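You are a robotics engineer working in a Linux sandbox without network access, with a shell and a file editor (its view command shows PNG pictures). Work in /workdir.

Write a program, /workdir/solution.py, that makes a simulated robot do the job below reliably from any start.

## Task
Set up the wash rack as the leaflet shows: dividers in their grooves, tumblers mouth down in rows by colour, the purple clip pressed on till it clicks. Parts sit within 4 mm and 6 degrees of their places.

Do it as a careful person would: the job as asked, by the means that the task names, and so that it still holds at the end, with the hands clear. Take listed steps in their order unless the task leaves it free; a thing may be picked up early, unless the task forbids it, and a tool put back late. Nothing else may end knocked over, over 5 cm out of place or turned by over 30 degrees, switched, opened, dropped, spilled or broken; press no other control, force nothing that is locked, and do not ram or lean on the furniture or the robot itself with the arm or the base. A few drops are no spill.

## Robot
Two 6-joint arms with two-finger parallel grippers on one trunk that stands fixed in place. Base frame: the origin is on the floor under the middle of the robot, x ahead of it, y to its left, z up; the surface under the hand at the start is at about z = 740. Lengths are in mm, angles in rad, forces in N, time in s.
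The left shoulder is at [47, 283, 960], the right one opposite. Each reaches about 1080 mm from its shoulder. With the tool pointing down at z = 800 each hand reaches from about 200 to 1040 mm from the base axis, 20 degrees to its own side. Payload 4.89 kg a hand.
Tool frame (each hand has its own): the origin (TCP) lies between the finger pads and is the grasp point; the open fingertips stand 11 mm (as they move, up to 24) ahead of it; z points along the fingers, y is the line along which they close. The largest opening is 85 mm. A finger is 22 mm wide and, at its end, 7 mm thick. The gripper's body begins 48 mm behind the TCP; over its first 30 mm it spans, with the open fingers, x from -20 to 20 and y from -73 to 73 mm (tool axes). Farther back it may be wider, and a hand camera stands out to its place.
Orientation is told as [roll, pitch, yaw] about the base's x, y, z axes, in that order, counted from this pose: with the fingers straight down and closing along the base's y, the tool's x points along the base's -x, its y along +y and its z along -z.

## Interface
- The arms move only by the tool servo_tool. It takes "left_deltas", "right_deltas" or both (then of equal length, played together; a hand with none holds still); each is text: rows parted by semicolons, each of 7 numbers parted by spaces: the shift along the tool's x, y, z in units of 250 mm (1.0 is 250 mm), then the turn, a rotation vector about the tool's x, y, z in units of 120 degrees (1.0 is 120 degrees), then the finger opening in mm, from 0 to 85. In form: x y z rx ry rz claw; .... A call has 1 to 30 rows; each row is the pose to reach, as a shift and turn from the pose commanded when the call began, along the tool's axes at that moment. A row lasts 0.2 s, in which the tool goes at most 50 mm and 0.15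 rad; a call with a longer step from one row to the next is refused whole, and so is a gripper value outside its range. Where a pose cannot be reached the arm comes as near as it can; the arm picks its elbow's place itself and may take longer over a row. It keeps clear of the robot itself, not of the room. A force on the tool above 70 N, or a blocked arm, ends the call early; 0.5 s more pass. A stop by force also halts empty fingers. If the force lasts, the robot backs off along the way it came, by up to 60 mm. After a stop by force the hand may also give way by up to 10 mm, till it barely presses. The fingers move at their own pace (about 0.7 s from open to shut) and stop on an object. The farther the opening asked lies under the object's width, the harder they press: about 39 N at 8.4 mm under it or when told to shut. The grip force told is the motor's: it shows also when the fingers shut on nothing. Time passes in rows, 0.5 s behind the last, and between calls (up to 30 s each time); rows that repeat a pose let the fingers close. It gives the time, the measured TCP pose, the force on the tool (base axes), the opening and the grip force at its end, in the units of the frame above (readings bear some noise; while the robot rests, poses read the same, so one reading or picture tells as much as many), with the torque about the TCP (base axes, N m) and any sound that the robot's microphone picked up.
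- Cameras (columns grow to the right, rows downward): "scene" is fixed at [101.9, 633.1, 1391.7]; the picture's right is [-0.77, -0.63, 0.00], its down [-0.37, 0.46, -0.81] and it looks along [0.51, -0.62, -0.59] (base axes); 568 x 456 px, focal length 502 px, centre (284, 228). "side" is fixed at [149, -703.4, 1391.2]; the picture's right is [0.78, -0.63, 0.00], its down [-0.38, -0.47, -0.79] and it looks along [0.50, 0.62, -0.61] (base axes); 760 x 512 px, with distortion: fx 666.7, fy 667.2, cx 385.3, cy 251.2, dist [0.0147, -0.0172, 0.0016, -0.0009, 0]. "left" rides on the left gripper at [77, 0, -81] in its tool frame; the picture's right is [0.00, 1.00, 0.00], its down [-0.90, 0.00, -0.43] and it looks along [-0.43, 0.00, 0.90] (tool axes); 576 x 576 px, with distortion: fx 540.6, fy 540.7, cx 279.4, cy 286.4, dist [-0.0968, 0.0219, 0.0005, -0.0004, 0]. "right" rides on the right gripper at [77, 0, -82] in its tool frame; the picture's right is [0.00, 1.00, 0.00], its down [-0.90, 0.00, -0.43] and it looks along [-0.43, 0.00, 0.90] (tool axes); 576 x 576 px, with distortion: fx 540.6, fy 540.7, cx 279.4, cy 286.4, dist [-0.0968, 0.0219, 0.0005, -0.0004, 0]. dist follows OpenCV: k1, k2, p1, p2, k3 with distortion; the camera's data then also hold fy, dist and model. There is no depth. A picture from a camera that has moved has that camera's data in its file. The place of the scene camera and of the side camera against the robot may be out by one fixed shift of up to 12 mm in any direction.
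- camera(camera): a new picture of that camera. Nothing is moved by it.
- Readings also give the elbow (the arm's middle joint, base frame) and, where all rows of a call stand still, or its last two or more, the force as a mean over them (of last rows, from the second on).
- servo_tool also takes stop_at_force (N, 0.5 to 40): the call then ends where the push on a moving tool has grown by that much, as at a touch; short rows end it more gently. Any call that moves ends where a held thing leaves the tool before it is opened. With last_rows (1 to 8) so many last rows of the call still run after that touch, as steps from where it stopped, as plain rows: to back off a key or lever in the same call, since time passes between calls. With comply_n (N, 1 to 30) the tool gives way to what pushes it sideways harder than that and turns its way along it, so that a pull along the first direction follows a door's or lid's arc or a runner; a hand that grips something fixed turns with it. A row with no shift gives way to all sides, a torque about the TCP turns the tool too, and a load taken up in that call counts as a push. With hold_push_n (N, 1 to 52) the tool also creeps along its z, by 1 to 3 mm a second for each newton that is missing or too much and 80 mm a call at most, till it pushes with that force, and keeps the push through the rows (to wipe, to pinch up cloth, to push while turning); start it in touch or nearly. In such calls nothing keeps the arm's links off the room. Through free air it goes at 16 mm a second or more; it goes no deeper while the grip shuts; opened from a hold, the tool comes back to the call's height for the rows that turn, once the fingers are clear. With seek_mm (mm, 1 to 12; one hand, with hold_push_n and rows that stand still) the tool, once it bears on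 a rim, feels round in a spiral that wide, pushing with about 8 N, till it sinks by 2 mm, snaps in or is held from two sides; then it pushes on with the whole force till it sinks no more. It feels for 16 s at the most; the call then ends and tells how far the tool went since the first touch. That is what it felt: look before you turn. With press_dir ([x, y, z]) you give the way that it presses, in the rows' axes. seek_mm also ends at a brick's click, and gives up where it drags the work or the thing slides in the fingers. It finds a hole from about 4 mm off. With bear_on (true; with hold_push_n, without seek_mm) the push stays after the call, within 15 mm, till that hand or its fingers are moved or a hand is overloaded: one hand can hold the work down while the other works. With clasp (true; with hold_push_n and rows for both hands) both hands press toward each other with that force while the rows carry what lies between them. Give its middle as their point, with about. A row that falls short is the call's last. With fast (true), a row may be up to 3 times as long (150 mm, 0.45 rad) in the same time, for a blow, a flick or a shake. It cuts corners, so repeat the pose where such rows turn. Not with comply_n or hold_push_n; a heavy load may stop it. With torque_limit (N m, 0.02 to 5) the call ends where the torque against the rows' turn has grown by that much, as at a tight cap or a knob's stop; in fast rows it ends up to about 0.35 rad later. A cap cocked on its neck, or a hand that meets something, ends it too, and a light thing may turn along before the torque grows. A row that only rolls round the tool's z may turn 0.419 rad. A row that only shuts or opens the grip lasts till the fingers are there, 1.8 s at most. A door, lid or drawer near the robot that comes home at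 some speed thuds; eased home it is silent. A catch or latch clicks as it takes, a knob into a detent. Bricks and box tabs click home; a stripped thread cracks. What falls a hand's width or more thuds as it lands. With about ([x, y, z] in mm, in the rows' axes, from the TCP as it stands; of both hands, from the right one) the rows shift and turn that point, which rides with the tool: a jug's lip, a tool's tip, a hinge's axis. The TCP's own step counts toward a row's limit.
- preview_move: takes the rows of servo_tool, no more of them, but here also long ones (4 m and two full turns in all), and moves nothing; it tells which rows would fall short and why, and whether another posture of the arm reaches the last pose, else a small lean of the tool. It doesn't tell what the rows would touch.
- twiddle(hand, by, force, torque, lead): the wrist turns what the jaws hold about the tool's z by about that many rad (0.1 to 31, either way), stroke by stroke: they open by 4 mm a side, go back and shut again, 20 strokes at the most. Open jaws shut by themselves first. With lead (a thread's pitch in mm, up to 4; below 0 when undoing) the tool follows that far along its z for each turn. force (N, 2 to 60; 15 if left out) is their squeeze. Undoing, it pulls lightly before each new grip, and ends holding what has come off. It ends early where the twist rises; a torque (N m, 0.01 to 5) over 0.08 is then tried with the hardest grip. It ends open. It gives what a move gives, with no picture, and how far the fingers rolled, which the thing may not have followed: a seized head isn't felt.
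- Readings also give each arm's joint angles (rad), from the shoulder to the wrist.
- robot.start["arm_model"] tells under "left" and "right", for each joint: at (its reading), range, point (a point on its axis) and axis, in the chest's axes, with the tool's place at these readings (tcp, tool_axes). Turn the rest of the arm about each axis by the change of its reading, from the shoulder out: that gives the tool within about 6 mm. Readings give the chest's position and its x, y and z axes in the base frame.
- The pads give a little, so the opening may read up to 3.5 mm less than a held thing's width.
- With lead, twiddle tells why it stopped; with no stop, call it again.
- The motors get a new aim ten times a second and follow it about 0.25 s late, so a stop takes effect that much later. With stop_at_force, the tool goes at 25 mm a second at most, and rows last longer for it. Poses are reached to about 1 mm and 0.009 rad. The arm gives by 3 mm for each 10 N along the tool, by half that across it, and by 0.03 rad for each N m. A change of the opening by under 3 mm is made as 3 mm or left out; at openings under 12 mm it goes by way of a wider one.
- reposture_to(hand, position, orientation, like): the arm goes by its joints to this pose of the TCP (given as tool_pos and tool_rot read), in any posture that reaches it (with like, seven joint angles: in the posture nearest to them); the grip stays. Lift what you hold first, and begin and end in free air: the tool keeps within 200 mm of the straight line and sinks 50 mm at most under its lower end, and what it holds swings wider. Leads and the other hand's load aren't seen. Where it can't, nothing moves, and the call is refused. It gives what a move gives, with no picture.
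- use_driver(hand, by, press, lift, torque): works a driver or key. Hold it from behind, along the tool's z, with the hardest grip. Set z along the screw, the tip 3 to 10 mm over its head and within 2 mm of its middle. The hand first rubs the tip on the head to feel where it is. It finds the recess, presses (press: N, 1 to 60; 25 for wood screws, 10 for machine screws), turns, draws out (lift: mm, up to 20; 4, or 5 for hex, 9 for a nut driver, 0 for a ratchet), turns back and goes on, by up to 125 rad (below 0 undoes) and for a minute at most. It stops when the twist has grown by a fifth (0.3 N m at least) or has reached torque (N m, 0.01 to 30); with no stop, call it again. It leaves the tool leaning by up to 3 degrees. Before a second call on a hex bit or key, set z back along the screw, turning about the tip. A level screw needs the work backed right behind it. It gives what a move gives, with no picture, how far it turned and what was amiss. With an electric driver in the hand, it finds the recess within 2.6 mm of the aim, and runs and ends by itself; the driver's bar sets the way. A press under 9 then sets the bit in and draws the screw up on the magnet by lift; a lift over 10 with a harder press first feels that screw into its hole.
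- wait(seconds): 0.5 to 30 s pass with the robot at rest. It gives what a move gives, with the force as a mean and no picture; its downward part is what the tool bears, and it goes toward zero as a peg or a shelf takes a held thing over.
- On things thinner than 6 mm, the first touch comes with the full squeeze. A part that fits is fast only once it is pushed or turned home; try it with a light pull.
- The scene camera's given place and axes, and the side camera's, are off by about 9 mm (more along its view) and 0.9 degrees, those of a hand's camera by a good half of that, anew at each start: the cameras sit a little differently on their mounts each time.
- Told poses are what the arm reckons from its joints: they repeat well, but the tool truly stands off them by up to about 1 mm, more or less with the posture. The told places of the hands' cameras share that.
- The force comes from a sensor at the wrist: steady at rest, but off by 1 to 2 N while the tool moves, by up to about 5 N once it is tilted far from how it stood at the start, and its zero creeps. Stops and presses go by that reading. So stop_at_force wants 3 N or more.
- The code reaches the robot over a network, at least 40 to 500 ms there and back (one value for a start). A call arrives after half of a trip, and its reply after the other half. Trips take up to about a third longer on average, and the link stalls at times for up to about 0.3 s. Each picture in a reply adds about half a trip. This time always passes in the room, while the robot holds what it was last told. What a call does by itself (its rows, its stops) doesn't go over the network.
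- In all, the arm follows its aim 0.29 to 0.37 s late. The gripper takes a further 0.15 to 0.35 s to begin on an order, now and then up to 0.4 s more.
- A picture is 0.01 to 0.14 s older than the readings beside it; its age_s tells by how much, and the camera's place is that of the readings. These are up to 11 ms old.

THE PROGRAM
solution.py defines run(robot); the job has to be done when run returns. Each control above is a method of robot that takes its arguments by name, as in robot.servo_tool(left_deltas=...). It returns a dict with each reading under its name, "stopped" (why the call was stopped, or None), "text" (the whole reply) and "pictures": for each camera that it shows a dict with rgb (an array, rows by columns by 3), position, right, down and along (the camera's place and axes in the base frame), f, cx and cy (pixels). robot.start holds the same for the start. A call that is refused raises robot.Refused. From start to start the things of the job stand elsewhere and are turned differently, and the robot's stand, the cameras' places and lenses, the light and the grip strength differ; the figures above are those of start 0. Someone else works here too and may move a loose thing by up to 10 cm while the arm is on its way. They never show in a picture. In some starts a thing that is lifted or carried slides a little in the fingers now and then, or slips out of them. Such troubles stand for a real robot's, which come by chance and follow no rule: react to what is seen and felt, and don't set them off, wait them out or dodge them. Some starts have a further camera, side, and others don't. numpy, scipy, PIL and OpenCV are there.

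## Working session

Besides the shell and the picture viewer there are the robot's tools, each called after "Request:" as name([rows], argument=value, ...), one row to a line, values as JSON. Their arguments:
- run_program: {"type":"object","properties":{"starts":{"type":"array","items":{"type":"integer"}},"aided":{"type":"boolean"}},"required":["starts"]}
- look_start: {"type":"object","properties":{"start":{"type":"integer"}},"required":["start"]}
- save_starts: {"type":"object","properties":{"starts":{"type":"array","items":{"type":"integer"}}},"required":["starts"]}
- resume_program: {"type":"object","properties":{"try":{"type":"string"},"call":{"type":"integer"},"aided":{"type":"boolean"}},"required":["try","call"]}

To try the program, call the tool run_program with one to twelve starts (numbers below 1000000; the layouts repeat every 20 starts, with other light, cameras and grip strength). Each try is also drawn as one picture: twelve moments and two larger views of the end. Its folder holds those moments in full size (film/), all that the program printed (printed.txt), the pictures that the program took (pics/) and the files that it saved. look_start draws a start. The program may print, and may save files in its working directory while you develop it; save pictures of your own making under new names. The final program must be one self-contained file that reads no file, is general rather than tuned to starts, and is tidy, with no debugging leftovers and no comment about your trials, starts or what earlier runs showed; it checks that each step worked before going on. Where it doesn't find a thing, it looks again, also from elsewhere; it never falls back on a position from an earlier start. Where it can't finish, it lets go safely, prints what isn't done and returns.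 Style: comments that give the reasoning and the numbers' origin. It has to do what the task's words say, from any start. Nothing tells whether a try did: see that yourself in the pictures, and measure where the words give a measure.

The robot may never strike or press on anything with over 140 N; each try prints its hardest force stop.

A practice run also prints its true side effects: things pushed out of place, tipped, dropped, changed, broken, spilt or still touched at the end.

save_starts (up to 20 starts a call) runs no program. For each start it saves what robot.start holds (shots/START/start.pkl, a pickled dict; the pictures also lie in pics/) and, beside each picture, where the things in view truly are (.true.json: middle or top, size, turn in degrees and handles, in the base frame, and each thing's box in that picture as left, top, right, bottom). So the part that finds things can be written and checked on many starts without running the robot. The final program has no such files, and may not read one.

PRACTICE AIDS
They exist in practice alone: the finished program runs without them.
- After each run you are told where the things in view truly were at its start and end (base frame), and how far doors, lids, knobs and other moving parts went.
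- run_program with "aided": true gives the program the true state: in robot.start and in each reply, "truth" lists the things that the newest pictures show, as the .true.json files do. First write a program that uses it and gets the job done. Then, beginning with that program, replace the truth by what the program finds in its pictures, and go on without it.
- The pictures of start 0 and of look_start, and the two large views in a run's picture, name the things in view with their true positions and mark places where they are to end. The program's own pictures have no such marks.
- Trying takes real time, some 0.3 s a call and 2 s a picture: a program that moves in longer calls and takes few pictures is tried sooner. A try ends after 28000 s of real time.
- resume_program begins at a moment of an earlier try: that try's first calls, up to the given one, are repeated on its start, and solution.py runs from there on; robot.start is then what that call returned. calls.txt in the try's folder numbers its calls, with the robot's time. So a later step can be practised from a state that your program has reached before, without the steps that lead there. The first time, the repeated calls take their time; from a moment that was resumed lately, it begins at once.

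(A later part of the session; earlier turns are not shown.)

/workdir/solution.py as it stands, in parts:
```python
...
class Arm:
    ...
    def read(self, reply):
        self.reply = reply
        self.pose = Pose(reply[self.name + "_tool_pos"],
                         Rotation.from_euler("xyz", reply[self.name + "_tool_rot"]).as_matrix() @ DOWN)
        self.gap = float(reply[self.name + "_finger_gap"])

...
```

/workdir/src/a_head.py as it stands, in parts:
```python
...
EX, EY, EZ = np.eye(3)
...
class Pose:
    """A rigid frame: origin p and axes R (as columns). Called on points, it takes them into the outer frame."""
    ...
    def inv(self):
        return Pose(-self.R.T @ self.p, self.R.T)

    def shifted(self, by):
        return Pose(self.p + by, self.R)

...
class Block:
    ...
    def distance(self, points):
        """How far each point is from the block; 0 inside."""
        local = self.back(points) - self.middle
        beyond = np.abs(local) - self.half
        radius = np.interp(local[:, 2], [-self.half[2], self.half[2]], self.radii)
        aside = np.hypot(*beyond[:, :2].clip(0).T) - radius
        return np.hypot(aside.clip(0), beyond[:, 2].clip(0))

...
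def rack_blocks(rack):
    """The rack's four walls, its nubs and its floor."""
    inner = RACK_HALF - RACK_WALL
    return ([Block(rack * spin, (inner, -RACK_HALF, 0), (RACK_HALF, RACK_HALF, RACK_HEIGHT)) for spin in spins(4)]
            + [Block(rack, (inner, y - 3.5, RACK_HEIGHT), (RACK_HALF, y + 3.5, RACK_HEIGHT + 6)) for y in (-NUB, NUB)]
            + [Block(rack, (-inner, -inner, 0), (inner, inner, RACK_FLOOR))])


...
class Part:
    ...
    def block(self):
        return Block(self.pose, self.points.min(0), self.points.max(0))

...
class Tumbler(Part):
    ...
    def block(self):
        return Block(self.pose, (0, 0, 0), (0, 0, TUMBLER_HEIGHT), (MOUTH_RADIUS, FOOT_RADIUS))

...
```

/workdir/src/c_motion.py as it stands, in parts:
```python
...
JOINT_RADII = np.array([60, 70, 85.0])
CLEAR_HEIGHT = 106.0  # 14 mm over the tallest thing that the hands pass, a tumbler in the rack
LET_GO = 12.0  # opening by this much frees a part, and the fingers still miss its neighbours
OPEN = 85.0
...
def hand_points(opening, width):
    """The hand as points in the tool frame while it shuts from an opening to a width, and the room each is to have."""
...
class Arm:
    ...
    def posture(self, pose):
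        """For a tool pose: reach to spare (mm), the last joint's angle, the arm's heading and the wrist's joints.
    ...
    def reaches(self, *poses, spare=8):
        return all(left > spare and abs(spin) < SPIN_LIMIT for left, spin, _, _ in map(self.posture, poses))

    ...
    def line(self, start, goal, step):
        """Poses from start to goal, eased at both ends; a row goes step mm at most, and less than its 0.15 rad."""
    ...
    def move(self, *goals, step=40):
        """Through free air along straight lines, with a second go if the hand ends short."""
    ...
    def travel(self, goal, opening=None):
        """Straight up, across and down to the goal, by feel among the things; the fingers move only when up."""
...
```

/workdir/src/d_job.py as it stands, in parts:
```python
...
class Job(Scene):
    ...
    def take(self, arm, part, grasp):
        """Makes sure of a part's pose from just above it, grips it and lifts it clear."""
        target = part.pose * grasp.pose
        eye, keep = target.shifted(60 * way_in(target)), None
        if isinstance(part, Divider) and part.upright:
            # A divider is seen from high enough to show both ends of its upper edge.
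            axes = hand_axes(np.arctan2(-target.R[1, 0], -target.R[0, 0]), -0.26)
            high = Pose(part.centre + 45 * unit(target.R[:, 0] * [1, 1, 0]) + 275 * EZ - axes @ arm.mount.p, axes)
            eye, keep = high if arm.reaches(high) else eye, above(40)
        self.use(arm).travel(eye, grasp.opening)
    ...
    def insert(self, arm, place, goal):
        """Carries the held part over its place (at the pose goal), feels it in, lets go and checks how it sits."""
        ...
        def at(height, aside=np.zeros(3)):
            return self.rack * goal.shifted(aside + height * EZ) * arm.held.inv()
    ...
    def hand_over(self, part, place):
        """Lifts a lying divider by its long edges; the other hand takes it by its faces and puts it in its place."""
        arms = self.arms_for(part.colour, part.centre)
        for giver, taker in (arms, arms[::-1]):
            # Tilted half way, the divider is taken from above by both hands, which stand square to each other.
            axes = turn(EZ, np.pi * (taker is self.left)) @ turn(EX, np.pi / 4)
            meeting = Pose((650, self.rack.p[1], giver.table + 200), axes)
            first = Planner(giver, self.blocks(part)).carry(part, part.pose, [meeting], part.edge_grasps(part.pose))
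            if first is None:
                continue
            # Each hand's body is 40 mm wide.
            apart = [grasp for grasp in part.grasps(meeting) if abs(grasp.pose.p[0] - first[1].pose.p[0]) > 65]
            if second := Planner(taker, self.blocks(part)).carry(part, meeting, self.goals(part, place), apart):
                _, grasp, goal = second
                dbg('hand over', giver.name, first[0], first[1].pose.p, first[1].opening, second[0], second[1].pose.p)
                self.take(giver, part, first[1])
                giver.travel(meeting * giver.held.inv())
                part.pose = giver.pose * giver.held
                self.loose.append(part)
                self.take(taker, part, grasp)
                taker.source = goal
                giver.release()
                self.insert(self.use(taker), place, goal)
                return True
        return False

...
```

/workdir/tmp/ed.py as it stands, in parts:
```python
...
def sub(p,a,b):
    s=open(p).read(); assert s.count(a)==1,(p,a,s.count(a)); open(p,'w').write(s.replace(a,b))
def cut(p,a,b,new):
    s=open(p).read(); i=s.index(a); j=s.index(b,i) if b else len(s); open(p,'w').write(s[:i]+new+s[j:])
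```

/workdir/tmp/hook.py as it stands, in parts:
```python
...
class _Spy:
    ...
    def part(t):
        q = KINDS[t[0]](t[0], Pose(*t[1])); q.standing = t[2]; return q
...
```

```bash
cd /workdir && for d in runs/02[6-9]_*; do s=${d##*start}; echo "$((s%20)) $(grep -m1 'shift purple' $d/trace.txt | cut -c1-150)"; done | sort -n | awk '!seen[$1]++'; cat tmp/ed.py; cat build.py
```

```text
0    # shift purple 4.34 [ 0.06 -0.61 -0.79] [ 0.79 -0.   -0.61] [568.11 226.9  759.69] [0. 0. 1.]
1    # shift purple 4.53 [-0.08 -0.6  -0.79] [ 0.79 -0.   -0.61] [582.88 230.3  759.05] [0. 0. 1.]
2 
3    # shift purple 6.62 [-0.42 -0.28 -0.87] [ 0.43 -0.75 -0.5 ] [570.94 281.09 758.41] [0. 0. 1.]
4    # shift purple 3.83 [ 0.68 -0.18 -0.71] [ 0.35 -0.61 -0.71] [612.7  327.05 759.15] [0. 0. 1.]
5 
6    # shift purple 4.27 [-0.05  0.61 -0.79] [ 0.79 -0.   -0.61] [666.12 287.04 758.76] [0. 0. 1.]
7    # shift purple 4.98 [-0.15 -0.59 -0.79] [ 0.79 -0.   -0.61] [722.49 299.79 759.17] [0. 0. 1.]
8    # shift purple 0.08 [ 0. -0. -1.] [-0. -0. -1.] [559.98  29.25 748.49] [1. 0. 0.]
9    # shift purple 7.68 [-0.36  0.14 -0.92] [ 0.46  0.8  -0.38] [535.88  45.31 758.48] [0. 0. 1.]
10    # shift purple 3.82 [ 0.61 -0.35 -0.71] [ 0.35  0.61 -0.71] [609.05 183.54 758.99] [0. 0. 1.]
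11    # shift purple 7.99 [-0.37 -0.1  -0.92] [-0.   -0.92 -0.38] [631.65 250.03 758.66] [0. 0. 1.]
12    # shift purple 5.43 [ 0.29 -0.25 -0.92] [ 0.46  0.8  -0.38] [480.4  101.48 758.57] [0. 0. 1.]
13    # shift purple 7.44 [-0.38 -0.07 -0.92] [ 0.46  0.8  -0.38] [529.03  82.8  759.04] [0. 0. 1.]
14 
15    # shift purple 5.18 [-0.37 -0.48 -0.79] [ 0.69 -0.4  -0.61] [491.6   29.81 758.41] [0. 0. 1.]
16    # shift purple 4.09 [ 0.5   0.05 -0.87] [ 0.43 -0.75 -0.5 ] [610.57 301.02 759.06] [0. 0. 1.]
17    # shift purple 3.88 [ 0.4  -0.58 -0.71] [ 0.35  0.61 -0.71] [606.43 190.26 758.92] [0. 0. 1.]
18    # shift purple 2.72 [ 0.42  0.27 -0.87] [ 0.35 -0.35 -0.87] [510.56 161.59 746.78] [1. 0. 0.]
19    # shift purple 7.65 [-0.38 -0.06 -0.92] [ 0.46  0.8  -0.38] [522.9   69.92 759.  ] [0. 0. 1.]
import os; os.chdir('/workdir')
H,V,M,J='src/a_head.py','src/b_vision.py','src/c_motion.py','src/d_job.py'
def sub(p,a,b):
    s=open(p).read(); assert s.count(a)==1,(p,a,s.count(a)); open(p,'w').write(s.replace(a,b))
def cut(p,a,b,new):
    s=open(p).read(); i=s.index(a); j=s.index(b,i) if b else len(s); open(p,'w').write(s[:i]+new+s[j:])
import sys,glob,pickle
# build.py [final | resume RUN START CALL | extra.py ...]
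src=''.join(open(f).read() for f in sorted(glob.glob('/workdir/src/*.py'))); A=sys.argv[1:]
if A[:1]==['resume']:
    S=pickle.load(open('/workdir/runs/%03d_start%s/states.pkl'%(int(A[1]),A[2]),'rb'))[int(A[3])]; S['n']=int(A[3])
    src+='\nRESUME = '+repr(S)+'\n'; A=A[4:]
if A!=['final']:
    src+='\n\n'+''.join(open(f).read() for f in A)+open('/workdir/tmp/hook.py').read()
else:
    src=''.join(l for l in src.splitlines(True) if not l.lstrip().startswith('dbg('))
open('/workdir/solution.py','w').write(src)
```

```bash
cd /workdir && grep -n "def take" -A48 src/d_job.py | tail -22; grep -n "def set_down" -A24 src/d_job.py; grep -n "self.take(\|set_down(" src/*.py; grep -n "def lifted" -A10 src/c_motion.py; grep -n "def judge" -A16 src/c_motion.py
```

```text
357-        blocked = arm.feel(target, 5) and arm.pose.gap_to(target)[0] > 2.5
358-        if not blocked:
359-            arm.grip(0)
360-        # The pads give by up to 3.5 mm, which is still less than a divider is thick.
361-        if blocked or abs(arm.gap - grasp.width) > 3.6:
362-            arm.hindered.append(target)
363-            arm.grip(grasp.opening)
364-            arm.move(target.shifted(60 * way_in(target)), step=15)
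365-            raise Mislaid(part, part.centre, "could not be reached round" if blocked else "was not between the fingers")
366-        # The pads centre the part along the closing line; in their plane it sits off by what the hand has missed.
367-        miss = arm.pose.inv() * target
368-        miss = Pose(miss.p * [1, 0, 1], turn(EY, Rotation.from_matrix(miss.R).as_rotvec()[1]))
369-        arm.part, arm.grasp, arm.held, arm.source = part, grasp, miss * grasp.pose.inv(), part.pose
370-        self.loose.remove(part)
371-        arm.move(*arm.lifted(arm.pose), step=12)
372-
373-    def set_down(self, arm, pose):
374-        """Lowers the held part until it bears on something at about this pose, and lets go."""
375-        target = pose * arm.held.inv()
376-        arm.travel(target.shifted(arm.part.hover * EZ))
377-        arm.feel(target.shifted(-4 * EZ), 4)
378-        arm.release()
373:    def set_down(self, arm, pose):
374-        """Lowers the held part until it bears on something at about this pose, and lets go."""
375-        target = pose * arm.held.inv()
376-        arm.travel(target.shifted(arm.part.hover * EZ))
377-        arm.feel(target.shifted(-4 * EZ), 4)
378-        arm.release()
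379-
380-    def insert(self, arm, place, goal):
381-        """Carries the held part over its place (at the pose goal), feels it in, lets go and checks how it sits."""
382-        part, goal = arm.part, self.rack.inv() * goal
383-
384-        def at(height, aside=np.zeros(3)):
385-            return self.rack * goal.shifted(aside + height * EZ) * arm.held.inv()
386-        arm.travel(*arm.lifted(at(0)))
387-        if not self.renew_rack(arm, arm.see_held()):
388-            self.see_rack(arm)
389-            if not arm.reaches(at(0), at(100)):
390-                raise Trouble("the rack has been moved out of this grasp's reach")
391-            arm.travel(*arm.lifted(at(0)))
392-            arm.see_held()
393-        for shift in part.shifts:
394-            aside = place.entry + goal.R @ shift
395-            if arm.pose.p[2] > at(part.hover + 3).p[2]:
396-                arm.feel(at(part.hover, aside), 5)
397-            arm.settle(at(part.hover, aside))
src/d_job.py:277:                    self.set_down(self.use(arm), arm.source)
src/d_job.py:327:        self.take(arm, part, grasp)
src/d_job.py:373:    def set_down(self, arm, pose):
src/d_job.py:481:                self.take(arm, part, grasp)
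src/d_job.py:482:                self.set_down(arm, goal)
src/d_job.py:515:                self.take(giver, part, first[1])
src/d_job.py:519:                self.take(taker, part, grasp)
176:    def lifted(self, *poses):
177-        """The poses raised where need be, so that hand and load clear all on the table in any of their attitudes."""
178-        points = hand_points(0, 0)[0]
179-        if self.part:
180-            points = np.vstack([points, self.held(self.part.points)])
181-        hanging = max(max(-(points @ pose.R[2]).min(), pose.p[2] - (self.posture(pose)[3][:, 2] - JOINT_RADII).min())
182-                      for pose in [poses[0], *self.line(poses[0], poses[-1], 100)])
183-        return [pose.shifted(max(0, self.table + CLEAR_HEIGHT + hanging - pose.p[2]) * EZ) for pose in poses]
184-
185-    def travel(self, goal, opening=None):
186-        """Straight up, across and down to the goal, by feel among the things; the fingers move only when up."""
252:    def judge(self, pose, opening, width):
253-        """Strain: 1 for a last joint fully wound, up to 3 for each thing close by, 6 for a level hand.
254-
255-        A hand that points back at its own shoulder folds the wrist against the forearm, and is let do so only a little.
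256-        """
257-        arm, z = self.arm, pose.R[:, 2]
258-        _, spin, heading, joints = arm.posture(pose)
259-        inward = max(0, -z[0] * np.cos(heading) - z[1] * np.sin(heading))
260-        points, pads = hand_points(opening, width)
261-        points, pads = np.vstack([joints, pose(points)]), np.r_[JOINT_RADII, pads]
262-        if inward > 0.45 or (points[:, 2] - pads).min() < arm.table or not arm.reaches(pose, pose.shifted(105 * EZ)):
263-            return np.inf
264-        # Only what is low can touch anything. The fingertips count a second time, on their way in.
265-        low = points[:, 2] - pads < arm.table + 150
266-        points, pads = points[low], pads[low]
267-        points, pads = np.vstack([points, points[pads == 0] + 30 * way_in(pose)]), np.r_[pads, pads[pads == 0]]
268-        strain = (spin / np.pi) ** 2 + 6 * (1 + z[2]) + 4 * inward
```

```bash
cd /workdir && python - <<'E'
import sys; sys.path.insert(0,'/workdir/tmp')
from ed import *
sub(M,'''LET_GO = 12.0''','''LOW_HEIGHT = 30.0  # 8 mm over the empty stand
LET_GO = 12.0''')
cut(M,'''    def lifted(self, *poses):''','''    def travel(self''','''    def bulk(self, pose):
        """Points of the wrist's joints, the shut hand and its load at a tool pose, and the room each is to have."""
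        width, load = (self.grasp.width, self.held(self.part.points)) if self.part else (0, np.zeros((0, 3)))
        points, pads = hand_points(width, width)
        return np.vstack([self.posture(pose)[3], pose(points), pose(load)]), np.r_[JOINT_RADII, pads, 0 * load[:, 0]]

    def lifted(self, *poses, height=CLEAR_HEIGHT):
        """The poses raised where need be, so that hand and load keep a height over the table in all their attitudes."""
        def hanging(pose):
            points, pads = self.bulk(pose)
            return pose.p[2] - (points[:, 2] - pads).min()
        level = self.table + height + max(map(hanging, [poses[0], *self.line(poses[0], poses[-1], 100)]))
        return [pose.shifted(max(0, level - pose.p[2]) * EZ) for pose in poses]

''')
sub(J,'''grips it and lifts it clear."""''','''and grips it."""''')
sub(J,'''from just above it, and grips it''','''from just above it and grips it''')
sub(J,'''        self.loose.remove(part)
        arm.move(*arm.lifted(arm.pose), step=12)

''','''        self.loose.remove(part)

    def carry(self, arm, goal):
        """Brings the held part to a tool pose or to just above it; it is lifted clear of its neighbours slowly."""
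        if not (isinstance(arm.part, Clip) and self.keep_low(arm, goal)):
            arm.move(*arm.lifted(arm.pose), step=12)
            arm.travel(goal)

    def keep_low(self, arm, goal):
        """Takes the clip towards a tool pose just over the table, as far as there is room; tells whether it got there.

        Falling from the height at which the hands travel, it can bounce 100 mm and more, and so off the table.
        """
        # Loose things get 100 mm more room than the rack, as someone may have moved them since they were seen.
        rooms = [(block, 15) for block in rack_blocks(self.rack)] + [(part.block(), 115) for part in self.loose]

        def free(pose):
            points, pads = arm.bulk(pose)
            return arm.reaches(pose) and all((block.distance(points) - pads).min() > room for block, room in rooms)
        start, end = arm.lifted(arm.pose, Pose([*goal.p[:2], arm.table], goal.R), height=LOW_HEIGHT)
        path = [start, *arm.line(start, end, 12)]
        low = list(itertools.takewhile(free, path))
        dbg('low', len(low), 'of', len(path), start.p, end.p)
        if low:
            arm.move(start, low[-1], step=12)
        return len(low) == len(path)

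''')
sub(J,'''        arm.travel(target.shifted(arm.part.hover * EZ))''','''        self.carry(arm, target.shifted(arm.part.hover * EZ))''')
sub(J,'''arm.held.inv()
        arm.travel(*arm.lifted(at(0)))
''','''arm.held.inv()
        self.carry(arm, *arm.lifted(at(0)))
''')
sub(J,'''giver.travel(meeting * giver.held.inv())''','''self.carry(giver, meeting * giver.held.inv())''')
E
grep -n "def carry\|\.carry(" src/*.py
```

```text
src/c_motion.py:290:    def carry(self, part, pose, goals, grasps=None):
src/d_job.py:316:                 if (plan := Planner(arm, self.blocks(part)).carry(part, part.pose, self.goals(part, place)))]
src/d_job.py:372:    def carry(self, arm, goal):
src/d_job.py:400:        self.carry(arm, target.shifted(arm.part.hover * EZ))
src/d_job.py:410:        self.carry(arm, *arm.lifted(at(0)))
src/d_job.py:502:            if plan := planner.carry(part, part.pose, goals(planner)):
src/d_job.py:521:                or self.shift(part, lambda planner: [pose for pose in lying if planner.carry(part, pose, standing)])
src/d_job.py:531:            first = Planner(giver, self.blocks(part)).carry(part, part.pose, [meeting], part.edge_grasps(part.pose))
src/d_job.py:536:            if second := Planner(taker, self.blocks(part)).carry(part, meeting, self.goals(part, place), apart):
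src/d_job.py:540:                self.carry(giver, meeting * giver.held.inv())
```

```bash
cd /workdir && sed -i 's/def carry(self, arm, goal)/def bring(self, arm, goal)/; s/self\.carry(arm, /self.bring(arm, /; s/self\.carry(giver, /self.bring(giver, /' src/d_job.py && python build.py && python -c "import ast;ast.parse(open('solution.py').read())" && awk 'length>120' src/*.py | grep -v "dbg("
```

```text
(no output)
```

Request:
run_program(starts=[124,64,48,49,52,53,55,58,59,62,63,67], aided=false)

```text
start 124: the program ran to its end; ended at 683 s after 372 calls; force stops 0; side effects: none; picture: runs/031_start124/film.png
truly, at the start (base frame, mm): 
truly, at the end (base frame, mm): wash rack middle [749.0, 47.0, 774.0], turned -41.0 degrees; divider middle [722.0, 70.0, 771.0], turned 50.0 degrees; divider middle [726.0, 21.0, 771.0], turned -40.0 degrees; divider middle [776.0, 25.0, 771.0], turned 49.0 degrees; divider middle [772.0, 74.0, 771.0], turned -40.0 degrees; tumbler middle [795.0, 102.0, 789.0], turned -118.0 degrees; tumbler middle [849.0, 56.0, 789.0], turned -60.0 degrees; tumbler middle [742.0, 147.0, 789.0], turned -54.0 degrees; tumbler middle [749.0, 47.0, 789.0], turned -117.0 degrees; tumbler middle [697.0, 93.0, 789.0], turned -55.0 degrees; tumbler middle [802.0, 2.0, 789.0], turned -83.0 degrees; tumbler middle [705.0, -5.0, 789.0], turned -12.0 degrees; tumbler middle [757.0, -51.0, 789.0], turned -71.0 degrees; tumbler middle [651.0, 40.0, 789.0], turned -50.0 degrees; rack clip middle [681.0, -33.0, 802.0], turned 139.0 degrees
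Trouble: the blue divider slipped out of the hand
Trouble: the orange tumbler is not where it was
The rack is set up.

start 64: the program ran to its end; ended at 1051 s after 532 calls; force stops 0; side effects: none; picture: runs/031_start64/film.png
truly, at the start (base frame, mm): 
truly, at the end (base frame, mm): wash rack middle [750.0, 48.0, 774.0], turned -40.0 degrees; divider middle [723.0, 70.0, 771.0], turned 50.0 degrees; divider middle [727.0, 21.0, 771.0], turned -40.0 degrees; divider middle [776.0, 25.0, 771.0], turned 49.0 degrees; divider middle [772.0, 75.0, 771.0], turned -41.0 degrees; tumbler middle [795.0, 101.0, 789.0], turned 4.0 degrees; tumbler middle [849.0, 55.0, 789.0], turned -124.0 degrees; tumbler middle [742.0, 146.0, 789.0], turned -58.0 degrees; tumbler middle [750.0, 48.0, 789.0], turned -116.0 degrees; tumbler middle [696.0, 94.0, 789.0], turned -55.0 degrees; tumbler middle [803.0, 3.0, 789.0], turned -80.0 degrees; tumbler middle [758.0, -50.0, 789.0], turned -47.0 degrees; tumbler middle [705.0, -5.0, 789.0], turned -39.0 degrees; tumbler middle [651.0, 40.0, 789.0], turned -51.0 degrees; rack clip middle [681.0, -33.0, 802.0], turned 139.0 degrees
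Trouble: the purple clip slipped out of the hand
Trouble: the purple clip slipped out of the hand
Trouble: the purple clip is not where it was
Trouble: the red tumbler slipped out of the hand
Trouble: the red tumbler slipped out of the hand
Trouble: the orange tumbler slipped out of the hand
The rack is set up.

start 48: the program ran to its end; ended at 837 s after 443 calls; force stops 0; side effects: none; picture: runs/031_start48/film.png
truly, at the start (base frame, mm): 
truly, at the end (base frame, mm): wash rack middle [724.0, 102.0, 774.0], turned 96.0 degrees; divider middle [728.0, 67.0, 771.0], turned 6.0 degrees; divider middle [690.0, 98.0, 771.0], turned -84.0 degrees; divider middle [720.0, 137.0, 771.0], turned 6.0 degrees; divider middle [760.0, 106.0, 771.0], turned -84.0 degrees; tumbler middle [663.0, 26.0, 789.0], turned -79.0 degrees; tumbler middle [647.0, 164.0, 789.0], turned 20.0 degrees; tumbler middle [655.0, 94.0, 789.0], turned -48.0 degrees; tumbler middle [731.0, 33.0, 789.0], turned -114.0 degrees; tumbler middle [724.0, 102.0, 789.0], turned -46.0 degrees; tumbler middle [717.0, 172.0, 789.0], turned 13.0 degrees; tumbler middle [787.0, 181.0, 789.0], turned -67.0 degrees; tumbler middle [794.0, 110.0, 789.0], turned -113.0 degrees; tumbler middle [803.0, 41.0, 789.0], turned -65.0 degrees; rack clip middle [830.0, 114.0, 802.0], turned -84.0 degrees
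Trouble: the purple clip was not between the fingers
Trouble: the green tumbler slipped out of the hand
The rack is set up.

start 49: the program ran to its end; ended at 807 s after 399 calls; force stops 0; side effects: none; picture: runs/031_start49/film.png
truly, at the start (base frame, mm): 
truly, at the end (base frame, mm): wash rack middle [736.0, -80.0, 774.0], turned -85.0 degrees; divider middle [733.0, -44.0, 771.0], turned 5.0 degrees; divider middle [701.0, -83.0, 771.0], turned -85.0 degrees; divider middle [739.0, -115.0, 771.0], turned 5.0 degrees; divider middle [770.0, -76.0, 771.0], turned -85.0 degrees; tumbler middle [807.0, -74.0, 789.0], turned -98.0 degrees; tumbler middle [812.0, -144.0, 789.0], turned -5.0 degrees; tumbler middle [801.0, -4.0, 789.0], turned -73.0 degrees; tumbler middle [742.0, -150.0, 789.0], turned 28.0 degrees; tumbler middle [730.0, -10.0, 789.0], turned -101.0 degrees; tumbler middle [736.0, -79.0, 789.0], turned -56.0 degrees; tumbler middle [661.0, -16.0, 789.0], turned -72.0 degrees; tumbler middle [672.0, -155.0, 789.0], turned -134.0 degrees; tumbler middle [667.0, -86.0, 789.0], turned -85.0 degrees; rack clip middle [630.0, -89.0, 802.0], turned 95.0 degrees
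Trouble: the orange tumbler slipped out of the hand
The rack is set up.

start 52: the program ran to its end; ended at 736 s after 375 calls; force stops 0; side effects: none; picture: runs/031_start52/film.png
truly, at the start (base frame, mm): 
truly, at the end (base frame, mm): wash rack middle [681.0, -30.0, 774.0], turned -113.0 degrees; divider middle [695.0, 3.0, 771.0], turned -23.0 degrees; divider middle [649.0, -16.0, 771.0], turned -113.0 degrees; divider middle [668.0, -62.0, 771.0], turned -23.0 degrees; divider middle [714.0, -42.0, 771.0], turned -112.0 degrees; tumbler middle [720.0, -121.0, 789.0], turned 1.0 degrees; tumbler middle [773.0, 8.0, 789.0], turned -99.0 degrees; tumbler middle [746.0, -56.0, 789.0], turned -19.0 degrees; tumbler middle [655.0, -94.0, 789.0], turned -5.0 degrees; tumbler middle [682.0, -29.0, 789.0], turned -84.0 degrees; tumbler middle [708.0, 35.0, 789.0], turned -115.0 degrees; tumbler middle [590.0, -67.0, 789.0], turned -33.0 degrees; tumbler middle [644.0, 61.0, 789.0], turned -142.0 degrees; tumbler middle [618.0, -4.0, 789.0], turned -105.0 degrees; rack clip middle [583.0, 11.0, 802.0], turned 67.0 degrees
Trouble: the purple clip was not between the fingers
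The rack is set up.

start 53: the program ran to its end; ended at 917 s after 439 calls; force stops 0; side effects: none; picture: runs/031_start53/film.png
truly, at the start (base frame, mm): 
truly, at the end (base frame, mm): wash rack middle [703.0, -80.0, 774.0], turned 149.0 degrees; divider middle [733.0, -99.0, 771.0], turned 59.0 degrees; divider middle [686.0, -111.0, 771.0], turned -31.0 degrees; divider middle [673.0, -62.0, 771.0], turned 59.0 degrees; divider middle [721.0, -50.0, 771.0], turned -31.0 degrees; tumbler middle [727.0, -176.0, 789.0], turned -102.0 degrees; tumbler middle [606.0, -103.0, 789.0], turned -130.0 degrees; tumbler middle [667.0, -141.0, 789.0], turned -107.0 degrees; tumbler middle [643.0, -45.0, 789.0], turned -139.0 degrees; tumbler middle [763.0, -117.0, 789.0], turned -30.0 degrees; tumbler middle [704.0, -81.0, 789.0], turned -34.0 degrees; tumbler middle [739.0, -20.0, 789.0], turned -41.0 degrees; tumbler middle [678.0, 15.0, 789.0], turned -139.0 degrees; tumbler middle [799.0, -56.0, 789.0], turned -2.0 degrees; rack clip middle [757.0, 11.0, 802.0], turned 149.0 degrees
Trouble: the orange tumbler slipped out of the hand
The rack is set up.

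start 55: the program ran to its end; ended at 731 s after 368 calls; force stops 0; side effects: none; picture: runs/031_start55/film.png
truly, at the start (base frame, mm): 
truly, at the end (base frame, mm): wash rack middle [647.0, -86.0, 774.0], turned -104.0 degrees; divider middle [655.0, -53.0, 771.0], turned -13.0 degrees; divider middle [612.0, -78.0, 771.0], turned -104.0 degrees; divider middle [639.0, -121.0, 771.0], turned -14.0 degrees; divider middle [681.0, -96.0, 771.0], turned -104.0 degrees; tumbler middle [732.0, -35.0, 789.0], turned -79.0 degrees; tumbler middle [698.0, -171.0, 789.0], turned -39.0 degrees; tumbler middle [715.0, -102.0, 789.0], turned -82.0 degrees; tumbler middle [648.0, -86.0, 789.0], turned -55.0 degrees; tumbler middle [664.0, -18.0, 789.0], turned -124.0 degrees; tumbler middle [631.0, -154.0, 789.0], turned 29.0 degrees; tumbler middle [579.0, -70.0, 789.0], turned -74.0 degrees; tumbler middle [564.0, -139.0, 789.0], turned -121.0 degrees; tumbler middle [596.0, -2.0, 789.0], turned -71.0 degrees; rack clip middle [544.0, -62.0, 802.0], turned -104.0 degrees
The rack is set up.

start 58: the program ran to its end; ended at 874 s after 419 calls; force stops 0; side effects: none; picture: runs/031_start58/film.png
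truly, at the start (base frame, mm): 
truly, at the end (base frame, mm): wash rack middle [661.0, 5.0, 774.0], turned 91.0 degrees; divider middle [662.0, -30.0, 771.0], turned 1.0 degrees; divider middle [626.0, 4.0, 771.0], turned -89.0 degrees; divider middle [661.0, 40.0, 771.0], turned -179.0 degrees; divider middle [696.0, 6.0, 771.0], turned -89.0 degrees; tumbler middle [590.0, 4.0, 789.0], turned -79.0 degrees; tumbler middle [592.0, -65.0, 789.0], turned -72.0 degrees; tumbler middle [590.0, 74.0, 789.0], turned 12.0 degrees; tumbler middle [660.0, 76.0, 789.0], turned -32.0 degrees; tumbler middle [662.0, 5.0, 789.0], turned -84.0 degrees; tumbler middle [662.0, -65.0, 789.0], turned -76.0 degrees; tumbler middle [731.0, 6.0, 789.0], turned -73.0 degrees; tumbler middle [733.0, -63.0, 789.0], turned -72.0 degrees; tumbler middle [730.0, 76.0, 789.0], turned -50.0 degrees; rack clip middle [767.0, 6.0, 802.0], turned -89.0 degrees
Trouble: the blue divider slipped out of the hand
The rack is set up.

start 59: the program ran to its end; ended at 694 s after 363 calls; force stops 0; side effects: none; picture: runs/031_start59/film.png
truly, at the start (base frame, mm): 
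truly, at the end (base frame, mm): wash rack middle [707.0, -118.0, 774.0], turned -72.0 degrees; divider middle [696.0, -85.0, 771.0], turned 18.0 degrees; divider middle [673.0, -129.0, 771.0], turned -72.0 degrees; divider middle [717.0, -151.0, 771.0], turned 18.0 degrees; divider middle [740.0, -108.0, 771.0], turned -72.0 degrees; tumbler middle [775.0, -97.0, 789.0], turned -24.0 degrees; tumbler middle [796.0, -164.0, 789.0], turned -119.0 degrees; tumbler middle [752.0, -30.0, 789.0], turned -56.0 degrees; tumbler middle [729.0, -186.0, 789.0], turned -144.0 degrees; tumbler middle [686.0, -51.0, 789.0], turned -80.0 degrees; tumbler middle [707.0, -118.0, 789.0], turned -37.0 degrees; tumbler middle [662.0, -206.0, 789.0], turned -73.0 degrees; tumbler middle [641.0, -138.0, 789.0], turned -53.0 degrees; tumbler middle [619.0, -73.0, 789.0], turned -27.0 degrees; rack clip middle [606.0, -150.0, 802.0], turned 108.0 degrees
The rack is set up.

start 62: the program ran to its end; ended at 609 s after 339 calls; force stops 0; side effects: none; picture: runs/031_start62/film.png
truly, at the start (base frame, mm): 
truly, at the end (base frame, mm): wash rack middle [654.0, -55.0, 774.0], turned 78.0 degrees; divider middle [647.0, -89.0, 771.0], turned -12.0 degrees; divider middle [689.0, -62.0, 771.0], turned -101.0 degrees; divider middle [661.0, -21.0, 771.0], turned -12.0 degrees; divider middle [620.0, -47.0, 771.0], turned -102.0 degrees; tumbler middle [600.0, 28.0, 789.0], turned 8.0 degrees; tumbler middle [587.0, -41.0, 789.0], turned -81.0 degrees; tumbler middle [572.0, -110.0, 789.0], turned -96.0 degrees; tumbler middle [654.0, -55.0, 789.0], turned -77.0 degrees; tumbler middle [642.0, -124.0, 789.0], turned -79.0 degrees; tumbler middle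 [670.0, 13.0, 789.0], turned -7.0 degrees; tumbler middle [738.0, -1.0, 789.0], turned -4.0 degrees; tumbler middle [724.0, -70.0, 789.0], turned -104.0 degrees; tumbler middle [709.0, -138.0, 789.0], turned -103.0 degrees; rack clip middle [758.0, -77.0, 802.0], turned -101.0 degrees
The rack is set up.

start 63: the program ran to its end; ended at 724 s after 360 calls; force stops 0; side effects: none; picture: runs/031_start63/film.png
truly, at the start (base frame, mm): 
truly, at the end (base frame, mm): wash rack middle [761.0, 49.0, 774.0], turned 127.0 degrees; divider middle [781.0, 21.0, 771.0], turned 37.0 degrees; divider middle [733.0, 28.0, 771.0], turned -54.0 degrees; divider middle [740.0, 77.0, 771.0], turned 37.0 degrees; divider middle [789.0, 70.0, 771.0], turned -53.0 degrees; tumbler middle [705.0, 7.0, 789.0], turned -21.0 degrees; tumbler middle [663.0, 63.0, 789.0], turned -156.0 degrees; tumbler middle [748.0, -49.0, 789.0], turned -14.0 degrees; tumbler middle [720.0, 105.0, 789.0], turned -117.0 degrees; tumbler middle [803.0, -7.0, 789.0], turned -40.0 degrees; tumbler middle [762.0, 49.0, 789.0], turned -94.0 degrees; tumbler middle [859.0, 35.0, 789.0], turned -48.0 degrees; tumbler middle [776.0, 146.0, 789.0], turned -139.0 degrees; tumbler middle [818.0, 91.0, 789.0], turned -83.0 degrees; rack clip middle [846.0, 112.0, 802.0], turned -53.0 degrees
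The rack is set up.

start 67: the program ran to its end; ended at 769 s after 427 calls; force stops 0; side effects: none; picture: runs/031_start67/film.png
truly, at the start (base frame, mm): 
truly, at the end (base frame, mm): wash rack middle [812.0, 79.0, 774.0], turned -9.0 degrees; divider middle [777.0, 85.0, 771.0], turned -99.0 degrees; divider middle [806.0, 45.0, 771.0], turned -9.0 degrees; divider middle [846.0, 75.0, 771.0], turned -99.0 degrees; divider middle [818.0, 114.0, 771.0], turned -9.0 degrees; tumbler middle [824.0, 149.0, 789.0], turned -78.0 degrees; tumbler middle [893.0, 140.0, 789.0], turned -130.0 degrees; tumbler middle [753.0, 160.0, 789.0], turned -75.0 degrees; tumbler middle [813.0, 81.0, 789.0], turned -77.0 degrees; tumbler middle [743.0, 91.0, 789.0], turned -100.0 degrees; tumbler middle [882.0, 71.0, 789.0], turned -60.0 degrees; tumbler middle [801.0, 11.0, 789.0], turned 14.0 degrees; tumbler middle [870.0, 0.0, 789.0], turned -55.0 degrees; tumbler middle [732.0, 21.0, 789.0], turned 9.0 degrees; rack clip middle [796.0, -25.0, 802.0], turned -9.0 degrees
Trouble: the blue divider slipped out of the hand
Trouble: the red tumbler is not where it was
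Trouble: the red tumbler does not sit in its place
Trouble: the red tumbler does not sit in its place
Trouble: the red tumbler does not sit in its place
The rack is set up.
```

```bash
cd /workdir && for d in runs/031_*; do echo "${d##*start}: $(grep '# low' $d/trace.txt | awk '{printf "%s/%s z%s | ", $3,$5,$8}')"; done; echo; grep -A12 "left the tool" runs/031_start64/trace.txt | grep "left the tool\|# " | cut -c1-190 | head -14; grep "#" runs/031_start64/trace.txt | grep -n -A3 "purple" | cut -c1-170 | head -60
```

```text
124: 22/22 z818.04] | 9/25 z805.19] | 
48: 8/8 z794.7] | 15/15 z813.68] | 8/29 z806.28] | 
49: 32/47 z812.35] | 0/14 z805.52] | 
52: 22/22 z813.59] | 10/15 z805.25] | 
53: 19/19 z814.23] | 9/22 z805.83] | 
55: 21/21 z816.05] | 11/23 z805.18] | 
58: 18/18 z798.51] | 19/19 z812.66] | 4/27 z804.58] | 
59: 19/19 z813.76] | 7/21 z805.78] | 
62: 10/32 z805.39] | 
63: 44/44 z814.44] | 15/29 z806.14] | 
64: 24/24 z817. | 23/23 z817.53] | 20/37 z805.88] | 23/23 z817.7] | 15/30 z805.37] | 
67: 21/21 z818.8] | 6/30 z807.15] | 

126 238.4 servo l [595.3, 380.7, 817.5] [-0.539, -0.54, 0.433] F [1.1, -1.3, 0.8] gap 0.0 23.0  ['stopped in row 12 (left hand): the held thing left the tool; the commanded pose is now the m
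   # TROUBLE the purple clip slipped out of the hand
   # hunt purple [595.3  380.7  739.22] [array([612., 375., 769.])]
168 321.4 servo l [633.7, 315.5, 805.5] [0.0, 0.002, 0.342] F [0.2, -0.3, 0.1] gap 0.0 21.4  ['stopped in row 10 (left hand): the held thing left the tool; the commanded pose is now the meas
   # TROUBLE the purple clip slipped out of the hand
   # hunt purple [633.7  315.5  739.22] [array([614., 350., 769.])]
276 533.3 servo r [668.3, -240.2, 919.6] [-0.002, -0.173, 0.265] F [0.7, -0.2, 0.6] gap 6.5 2.6  ['stopped in row 9 (right hand): the held thing left the tool; the commanded pose is now the 
   # TROUBLE the red tumbler slipped out of the hand
   # hunt red [ 668.3  -240.2   739.39] [array([ 713., -278.,  769.])]
   # locate (array([ 721.53, -278.27,  764.9 ]), array([-0.52, -0.85, -0.06]), array([-0.48, -0.71, -0.52])) 0.8734567901234568
329 654.3 servo r [668.0, -270.9, 814.3] [0.002, -0.056, 0.78] F [1.3, 0.6, 0.6] gap 19.2 1.8 {'stop_at_force': 4} ['stopped in row 10 (right hand): the held thing left the tool; the command
   # TROUBLE the red tumbler slipped out of the hand
   # hunt red [ 668.   -270.9   739.39] [array([ 643., -319.,  769.])]
504 997.5 servo r [726.4, -286.3, 929.0] [0.004, -0.175, -0.084] F [1.3, 0.5, 0.5] gap 0.0 22.3  ['heard: thud', 'stopped in row 5 (right hand): the held thing left the tool; the commanded p
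8:   # hunt purple [689.98 327.87 739.39] [array([606., 382., 769.])]
9-   # locate (array([612.86, 386.61, 746.57]), array([1., 0., 0.]), array([-0., -0.,  1.])) 0.9847036328871893
10-   # plan blue 0.33 left [ 0.  0. -1.] [ 0.  0. -1.] [ 0.    0.   46.16] 28
11-   # aim [0.54 0.39 0.06] 0.85
--
44:   # shift purple 3.83 [ 0.68 -0.18 -0.71] [ 0.35 -0.61 -0.71] [612.86 326.61 758.72] [0. 0. 1.]
45-   # aim [-0.25  0.02  0.4 ] 0.99
46-   # low 24 of 24 [593.7 392.2 817. ] [603.6  342.65 817.  ]
47:   # TROUBLE the purple clip slipped out of the hand
48:   # hunt purple [595.3  380.7  739.22] [array([612., 375., 769.])]
49-   # locate (array([625.07, 376.61, 746.25]), array([-1.  , -0.01, -0.01]), array([ 0.01,  0.  , -1.  ])) 0.9523809523809523
50-   # stock [] 9
51:   # shift purple 3.8 [ 0.7  -0.11 -0.71] [ 0.35 -0.61 -0.71] [625.07 376.61 758.72] [0. 0. 1.]
52-   # aim [-0.24  0.05  0.79] 0.99
53-   # low 23 of 23 [605.2  380.3  817.53] [615.54 393.12 817.53]
54:   # hunt purple [625.07 376.61 739.22] [array([622., 375., 769.])]
55-   # locate (array([625.56, 376.46, 757.75]), array([0., 0., 1.]), array([ 0.5 , -0.87,  0.  ])) 0.9747899159663865
56-   # stock [] 9
57:   # plan purple 0.53 left [-0.  0. -1.] [ 0.  0. -1.] [ 0.    0.   18.07] 35
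58-   # aim [-0.51 -0.21  0.49] 0.99
59-   # low 20 of 37 [625.7  376.6  805.88] [681.06 -33.51 805.88]
60:   # TROUBLE the purple clip slipped out of the hand
61:   # hunt purple [633.7  315.5  739.22] [array([614., 350., 769.])]
62-   # locate (array([624.02, 353.27, 746.36]), array([-1.  , -0.01,  0.  ]), array([ 0.  ,  0.01, -1.  ])) 0.9243856332703214
63-   # stock [] 9
64:   # shift purple 3.87 [ 0.25 -0.55 -0.79] [ 0.79 -0.   -0.61] [624.02 293.27 758.72] [0. 0. 1.]
65-   # aim [0. 0. 0.] 0.0
66:   # TROUBLE the purple clip is not where it was
67:   # hunt purple [624.02 353.27 739.22] [array([568., 288., 769.])]
68-   # locate (array([576.05, 286.14, 746.66]), array([-1., -0.,  0.]), array([ 0.,  0., -1.])) 0.9867924528301887
69-   # stock [] 9
70:   # shift purple 3.82 [ 0.35 -0.62 -0.71] [ 0.71 -0.   -0.71] [576.05 286.14 758.72] [0. 0. 1.]
71-   # aim [ 0.   -0.07  0.36] 0.96
72-   # low 23 of 23 [566.4 302.9 817.7] [556.57 286.14 817.7 ]
73:   # hunt purple [576.05 286.14 739.22] [array([571., 286., 769.])]
74-   # locate (array([575.91, 285.97, 758.06]), array([0., 0., 1.]), array([-1.,  0.,  0.])) 0.9827288428324698
75-   # stock [] 9
76:   # plan purple 0.77 left [ 0. -0. -1.] [ 0.  0. -1.] [ 0.    0.   18.07] 35
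77-   # aim [0.36 0.   0.17] 0.99
78-   # low 15 of 30 [576.4  286.   805.37] [680.51 -33.05 805.37]
79-   # in hand [ 0.42  0.05 -0.57] [ 0.13 -0.13 -0.01] 0.96
--
83:   # placed purple [0.13 0.94 1.3 ] 0.91
84-   # touch True [-0.11  0.03  1.88]
85-   # pressed [-0.31  0.13  0.48]
86-   # rack 130 [-0.06  0.14  0.  ] -130.45 0.95
87:   # placed purple [0.14 0.26 0.68] 0.93
88-   # stock [('red', [670.0, -239.0], 1.0), ('red', [632.0, -331.0], 0.99), ('red', [764.0, -242.0], 0.92), ('green', [650.0, -152.0], 1.0), ('green', [886.0, -255.0], 
89-   # plan red 1.65 right [ 0.  0. -1.] [ 0.  0. -1.] [ 0.    0.   81.13] 72
90-   # aim [-0.39 -0.04  0.33] 1.0
```

```bash
cd /workdir && grep -n "#" runs/031_start67/trace.txt | cut -c1-190 | grep -B8 -A10 "does not sit" | head -90; for s in 48 52; do echo == $s; grep -B14 -A22 "not between" runs/031_start$s/trace.txt | cut -c1-170 | grep -v "^[0-9]* PIC"; done
```

```text
433:   # aim [-0.82 -0.36  0.69] 0.96
441:   # in hand [ 0.44  0.71 -1.84] [-0.48  0.09  0.1 ] 0.87
442:   # rack 0 [-0.12 -0.08  0.  ] -99.07 0.72
446:   # seat (0, 0, 0) [-0.85  0.46  1.72]
451:   # rack 130 [-0.    0.12  0.  ] -98.91 0.87
452:   # placed green [-1.95  0.94  0.06] 0.89
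453:   #   earlier green [-1.04  0.27  0.08] 0.84
454:   #   earlier red [-2.33  1.92  0.03] 0.97
455:   # TROUBLE the red tumbler does not sit in its place
459:   # hunt red [892.49 139.49 739.85] [array([915., 156., 770.])]
466:   # locate (array([893.06, 140.87, 789.2 ]), array([0.01, 0.01, 1.  ]), array([0.94, 0.35, 0.01])) 0.8014981273408239
470:   # stock [('green', [978.0, -201.0], 1.0), ('orange', [811.0, -272.0], 1.0), ('orange', [880.0, -127.0], 1.0), ('orange', [918.0, -294.0], 1.0)] 0
471:   # plan green 2.26 right [ 0.33  0.09 -0.94] [ 0.28  0.2  -0.94] [-3.35 -0.9  83.62] 72
474:   # aim [-0.57  0.41  1.34] 0.95
482:   # in hand [ 0.45  0.37 -1.14] [-0.06  1.12  0.01] 0.88
483:   # rack 0 [-0.5  -0.28  0.  ] -99.0 0.65
488:   # seat (0, 0, 0) [-0.24  0.18  2.12]
493:   # rack 130 [ 0.46 -0.07  0.  ] -98.9 0.87
494:   # placed green [-1.88  1.27  0.04] 0.92
495:   #   earlier red [-2.44  2.15  0.03] 0.97
496:   # TROUBLE the red tumbler does not sit in its place
500:   # hunt red [892.14 139.6  739.85] [array([915., 157., 770.])]
507:   # locate (array([893.17, 141.01, 789.34]), array([0.01, 0.01, 1.  ]), array([0.94, 0.33, 0.01])) 0.7718631178707225
511:   # stock [('orange', [812.0, -272.0], 1.0), ('orange', [881.0, -127.0], 1.0), ('orange', [918.0, -294.0], 1.0)] 0
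512:   # plan orange 1.75 right [ 0.  0. -1.] [ 0.  0. -1.] [ 0.    0.   81.13] 72
515:   # aim [-0.87 -0.03  0.36] 0.99
524:   # in hand [ 0.06  0.16 -1.41] [-0.09  0.1   0.01] 0.85
525:   # rack 0 [0.93 0.19 0.  ] -98.9 0.65
531:   # seat (0, 0, 0) [ 0.2  -0.07  1.37]
536:   # rack 130 [-0.97 -0.46  0.  ] -98.94 0.84
537:   # placed orange [0.05 0.12 0.05] 0.87
--
600:   # rack 130 [ 0.29 -0.19  0.  ] -99.03 0.98
605:   # in hand [0.01 0.   0.03] [ 0.03 -0.03  0.01] 0.88
610:   # seat (0, 0, 0) [-0.68  0.42  1.2 ]
615:   # rack 130 [-0.26  0.07  0.  ] -99.04 0.88
616:   # placed orange [-0.28  0.13  0.04] 1.0
617:   #   earlier orange [-0.92  0.26  0.07] 0.97
618:   #   earlier orange [0.06 0.36 0.08] 0.97
619:   #   earlier red [-2.55  1.85  0.03] 0.95
620:   # TROUBLE the red tumbler does not sit in its place
624:   # hunt red [892.1  139.37 739.85] [array([915., 157., 770.])]
631:   # locate (array([892.76, 141.01, 789.58]), array([-0.  , -0.01,  1.  ]), array([-0.95,  0.31, -0.  ])) 0.7653846153846153
635:   # peak ['VmHWM:\t  246656 kB\n']
== 48
   # stock [] 9
   # shift purple 0.1 [ 0. -0. -1.] [-0. -0. -1.] [560.79  29.08 748.14] [1. 0. 0.]
135 250.7 servo r [451.9, -500.2, 1100.9] [-0.002, -0.007, 0.0] F [-0.1, 0.5, -0.2] gap 85.2 0.1  
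136 253.7 servo l [562.2, 267.8, 870.4] [-0.002, 0.004, 0.023] F [-0.3, 0.4, -0.1] gap 60.1 0.2  
137 256.7 servo l [563.9, 268.9, 824.6] [-0.002, 0.003, 0.032] F [0.0, 0.1, 1.0] gap 60.1 0.0 {'stop_at_force': 6} 
138 257.9 servo l [563.6, 269.8, 824.4] [0.0, -0.003, 0.031] F [0.2, -0.2, 0.8] gap 60.1 0.1  
   # aim [ 0.17 -0.17 -0.19] 0.99
140 259.3 servo l [564.0, 269.1, 803.4] [0.0, -0.002, 0.031] F [0.2, 0.4, 0.7] gap 60.1 0.1  
141 261.8 servo l [564.0, 268.9, 764.0] [0.0, -0.002, 0.033] F [0.4, -0.3, 0.3] gap 60.1 0.0 {'stop_at_force': 5} 
142 264.0 servo l [563.9, 268.8, 764.2] [0.0, -0.002, 0.031] F [-0.1, -0.3, 0.9] gap 0.0 21.1  
143 266.2 servo l [563.9, 268.9, 764.0] [0.0, -0.002, 0.031] F [0.5, -0.1, 0.5] gap 59.5 0.1  
144 268.2 servo l [564.5, 269.0, 824.4] [-0.001, 0.005, 0.023] F [0.2, 0.2, -0.5] gap 59.5 0.0  
   # TROUBLE the purple clip was not between the fingers
   = STATE 144
145 269.8 servo l [563.9, 269.1, 869.9] [-0.001, 0.005, 0.023] F [0.1, -0.2, -0.5] gap 59.5 0.1  
146 272.1 servo l [442.9, 272.7, 1069.0] [-0.002, 0.0, -0.028] F [0.7, 0.1, -0.4] gap 85.2 0.0  
   # hunt purple [560.97 268.91 739.84] [array([574., 358., 770.])]
148 275.3 servo l [556.1, 383.7, 872.2] [0.003, -0.195, -0.961] F [0.5, -0.2, 0.5] gap 85.2 0.0  
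150 278.6 servo l [542.6, 355.3, 871.9] [-0.005, -0.198, 0.142] F [1.1, 0.8, 0.5] gap 85.2 0.1  
152 282.0 servo l [563.0, 328.4, 871.9] [0.0, -0.206, 1.244] F [-0.1, 0.2, 0.7] gap 85.2 0.1  
   # locate (array([586.01, 362.96, 747.12]), array([ 1.  , -0.01,  0.  ]), array([-0.  , -0.01,  1.  ])) 0.9873873873873874
154 285.8 servo l [455.4, 344.2, 1095.7] [0.002, -0.002, 0.146] F [0.4, 0.2, -0.1] gap 85.2 0.1  
   # stock [] 9
   # shift purple 0.1 [-0. -0. -1.] [-0. -0. -1.] [586.01 362.96 748.14] [1. 0. 0.]
156 292.3 servo l [589.0, 362.2, 869.6] [-0.009, 0.004, -0.014] F [0.0, -0.3, 0.4] gap 59.2 0.0  
157 295.3 servo l [589.5, 363.0, 824.6] [0.0, -0.002, -0.023] F [0.5, 0.0, 1.2] gap 59.2 0.0 {'stop_at_force': 6} 
158 296.4 servo l [589.4, 363.0, 824.6] [0.0, -0.002, -0.023] F [0.4, 0.0, 1.2] gap 59.2 0.0  
   # aim [-0.3   0.36 -0.04] 1.0
160 297.8 servo l [587.7, 363.2, 804.1] [0.0, -0.002, -0.023] F [0.0, 0.4, 0.6] gap 59.2 0.0  
== 52
   # stock [] 9
   # shift purple 5.43 [ 0.29 -0.25 -0.92] [ 0.46  0.8  -0.38] [480.1  102.45 758.69] [0. 0. 1.]
119 227.8 servo l [470.5, 270.6, 871.9] [-0.004, -0.395, -0.708] F [-0.2, -0.7, 1.6] gap 60.1 0.1  
120 230.6 servo l [471.0, 270.3, 827.0] [0.003, -0.388, -0.71] F [0.0, -0.6, 1.1] gap 60.1 0.1 {'stop_at_force': 6} 
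121 231.8 servo l [470.9, 270.3, 827.0] [0.003, -0.388, -0.71] F [-0.1, -0.5, 0.8] gap 60.1 0.0  
   # aim [ 0.03 -0.01 -0.59] 0.99
123 233.2 servo l [470.7, 269.3, 806.4] [0.0, -0.396, -0.708] F [0.0, -0.4, 1.3] gap 60.1 0.0  
124 234.4 servo l [471.7, 270.5, 806.4] [0.0, -0.398, -0.709] F [-0.1, -0.8, 0.9] gap 60.1 0.0  
125 237.0 servo l [471.3, 270.3, 766.4] [-0.005, -0.389, -0.707] F [0.0, -0.9, 1.1] gap 60.1 0.1 {'stop_at_force': 5} 
126 239.2 servo l [471.3, 270.4, 766.4] [-0.005, -0.389, -0.707] F [0.0, -0.8, 0.9] gap 0.0 31.8  
127 241.4 servo l [471.3, 270.4, 766.6] [-0.005, -0.389, -0.707] F [0.2, -0.7, 1.2] gap 59.1 0.0  
128 243.4 servo l [470.6, 270.7, 826.7] [0.002, -0.398, -0.716] F [0.3, -0.7, 0.6] gap 59.1 0.1  
   # TROUBLE the purple clip was not between the fingers
   = STATE 128
129 245.0 servo l [470.8, 270.5, 871.7] [0.002, -0.398, -0.716] F [0.4, -0.8, 0.8] gap 59.1 0.1  
130 247.8 servo l [363.4, 268.4, 1063.9] [0.006, 0.005, -0.054] F [0.0, -0.1, 0.2] gap 85.1 0.1  
   # hunt purple [480.13 262.45 739.19] [array([466., 200., 769.])]
132 251.4 servo l [459.2, 226.8, 870.9] [0.005, -0.201, -1.301] F [-0.2, -0.1, 0.7] gap 85.1 0.0  
134 254.8 servo l [438.6, 206.6, 871.9] [-0.005, -0.197, -0.206] F [0.1, 0.0, 0.6] gap 85.1 0.1  
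136 258.3 servo l [448.1, 177.6, 870.7] [0.0, -0.204, 0.901] F [-0.1, 0.2, 0.5] gap 85.1 0.0  
   # locate (array([476.71, 195.35, 747.5 ]), array([1.  , 0.01, 0.  ]), array([-0.  , -0.01,  1.  ])) 0.9142857142857143
138 262.1 servo l [349.3, 222.3, 1091.0] [-0.005, -0.002, -0.206] F [-0.3, -0.2, 0.6] gap 85.1 0.2  
   # stock [] 9
   # shift purple 15.36 [ 0.31 -0.22 -0.92] [ 0.46  0.8  -0.38] [476.71 115.35 758.69] [0. 0. 1.]
140 265.2 servo l [466.4, 203.6, 871.7] [-0.004, -0.389, -0.621] F [0.1, -0.8, 1.5] gap 59.1 0.1  
141 268.0 servo l [467.2, 202.6, 826.8] [0.002, -0.396, -0.632] F [-0.1, -0.8, 1.7] gap 59.1 0.0 {'stop_at_force': 6} 
142 269.2 servo l [467.0, 202.1, 827.6] [0.002, -0.396, -0.632] F [-0.2, -0.9, 1.0] gap 59.1 0.1  
   # aim [ 0.1  -0.08 -0.71] 1.0
144 270.6 servo l [467.1, 201.9, 806.6] [0.002, -0.386, -0.627] F [-0.5, -0.5, 2.0] gap 59.1 0.0  
```

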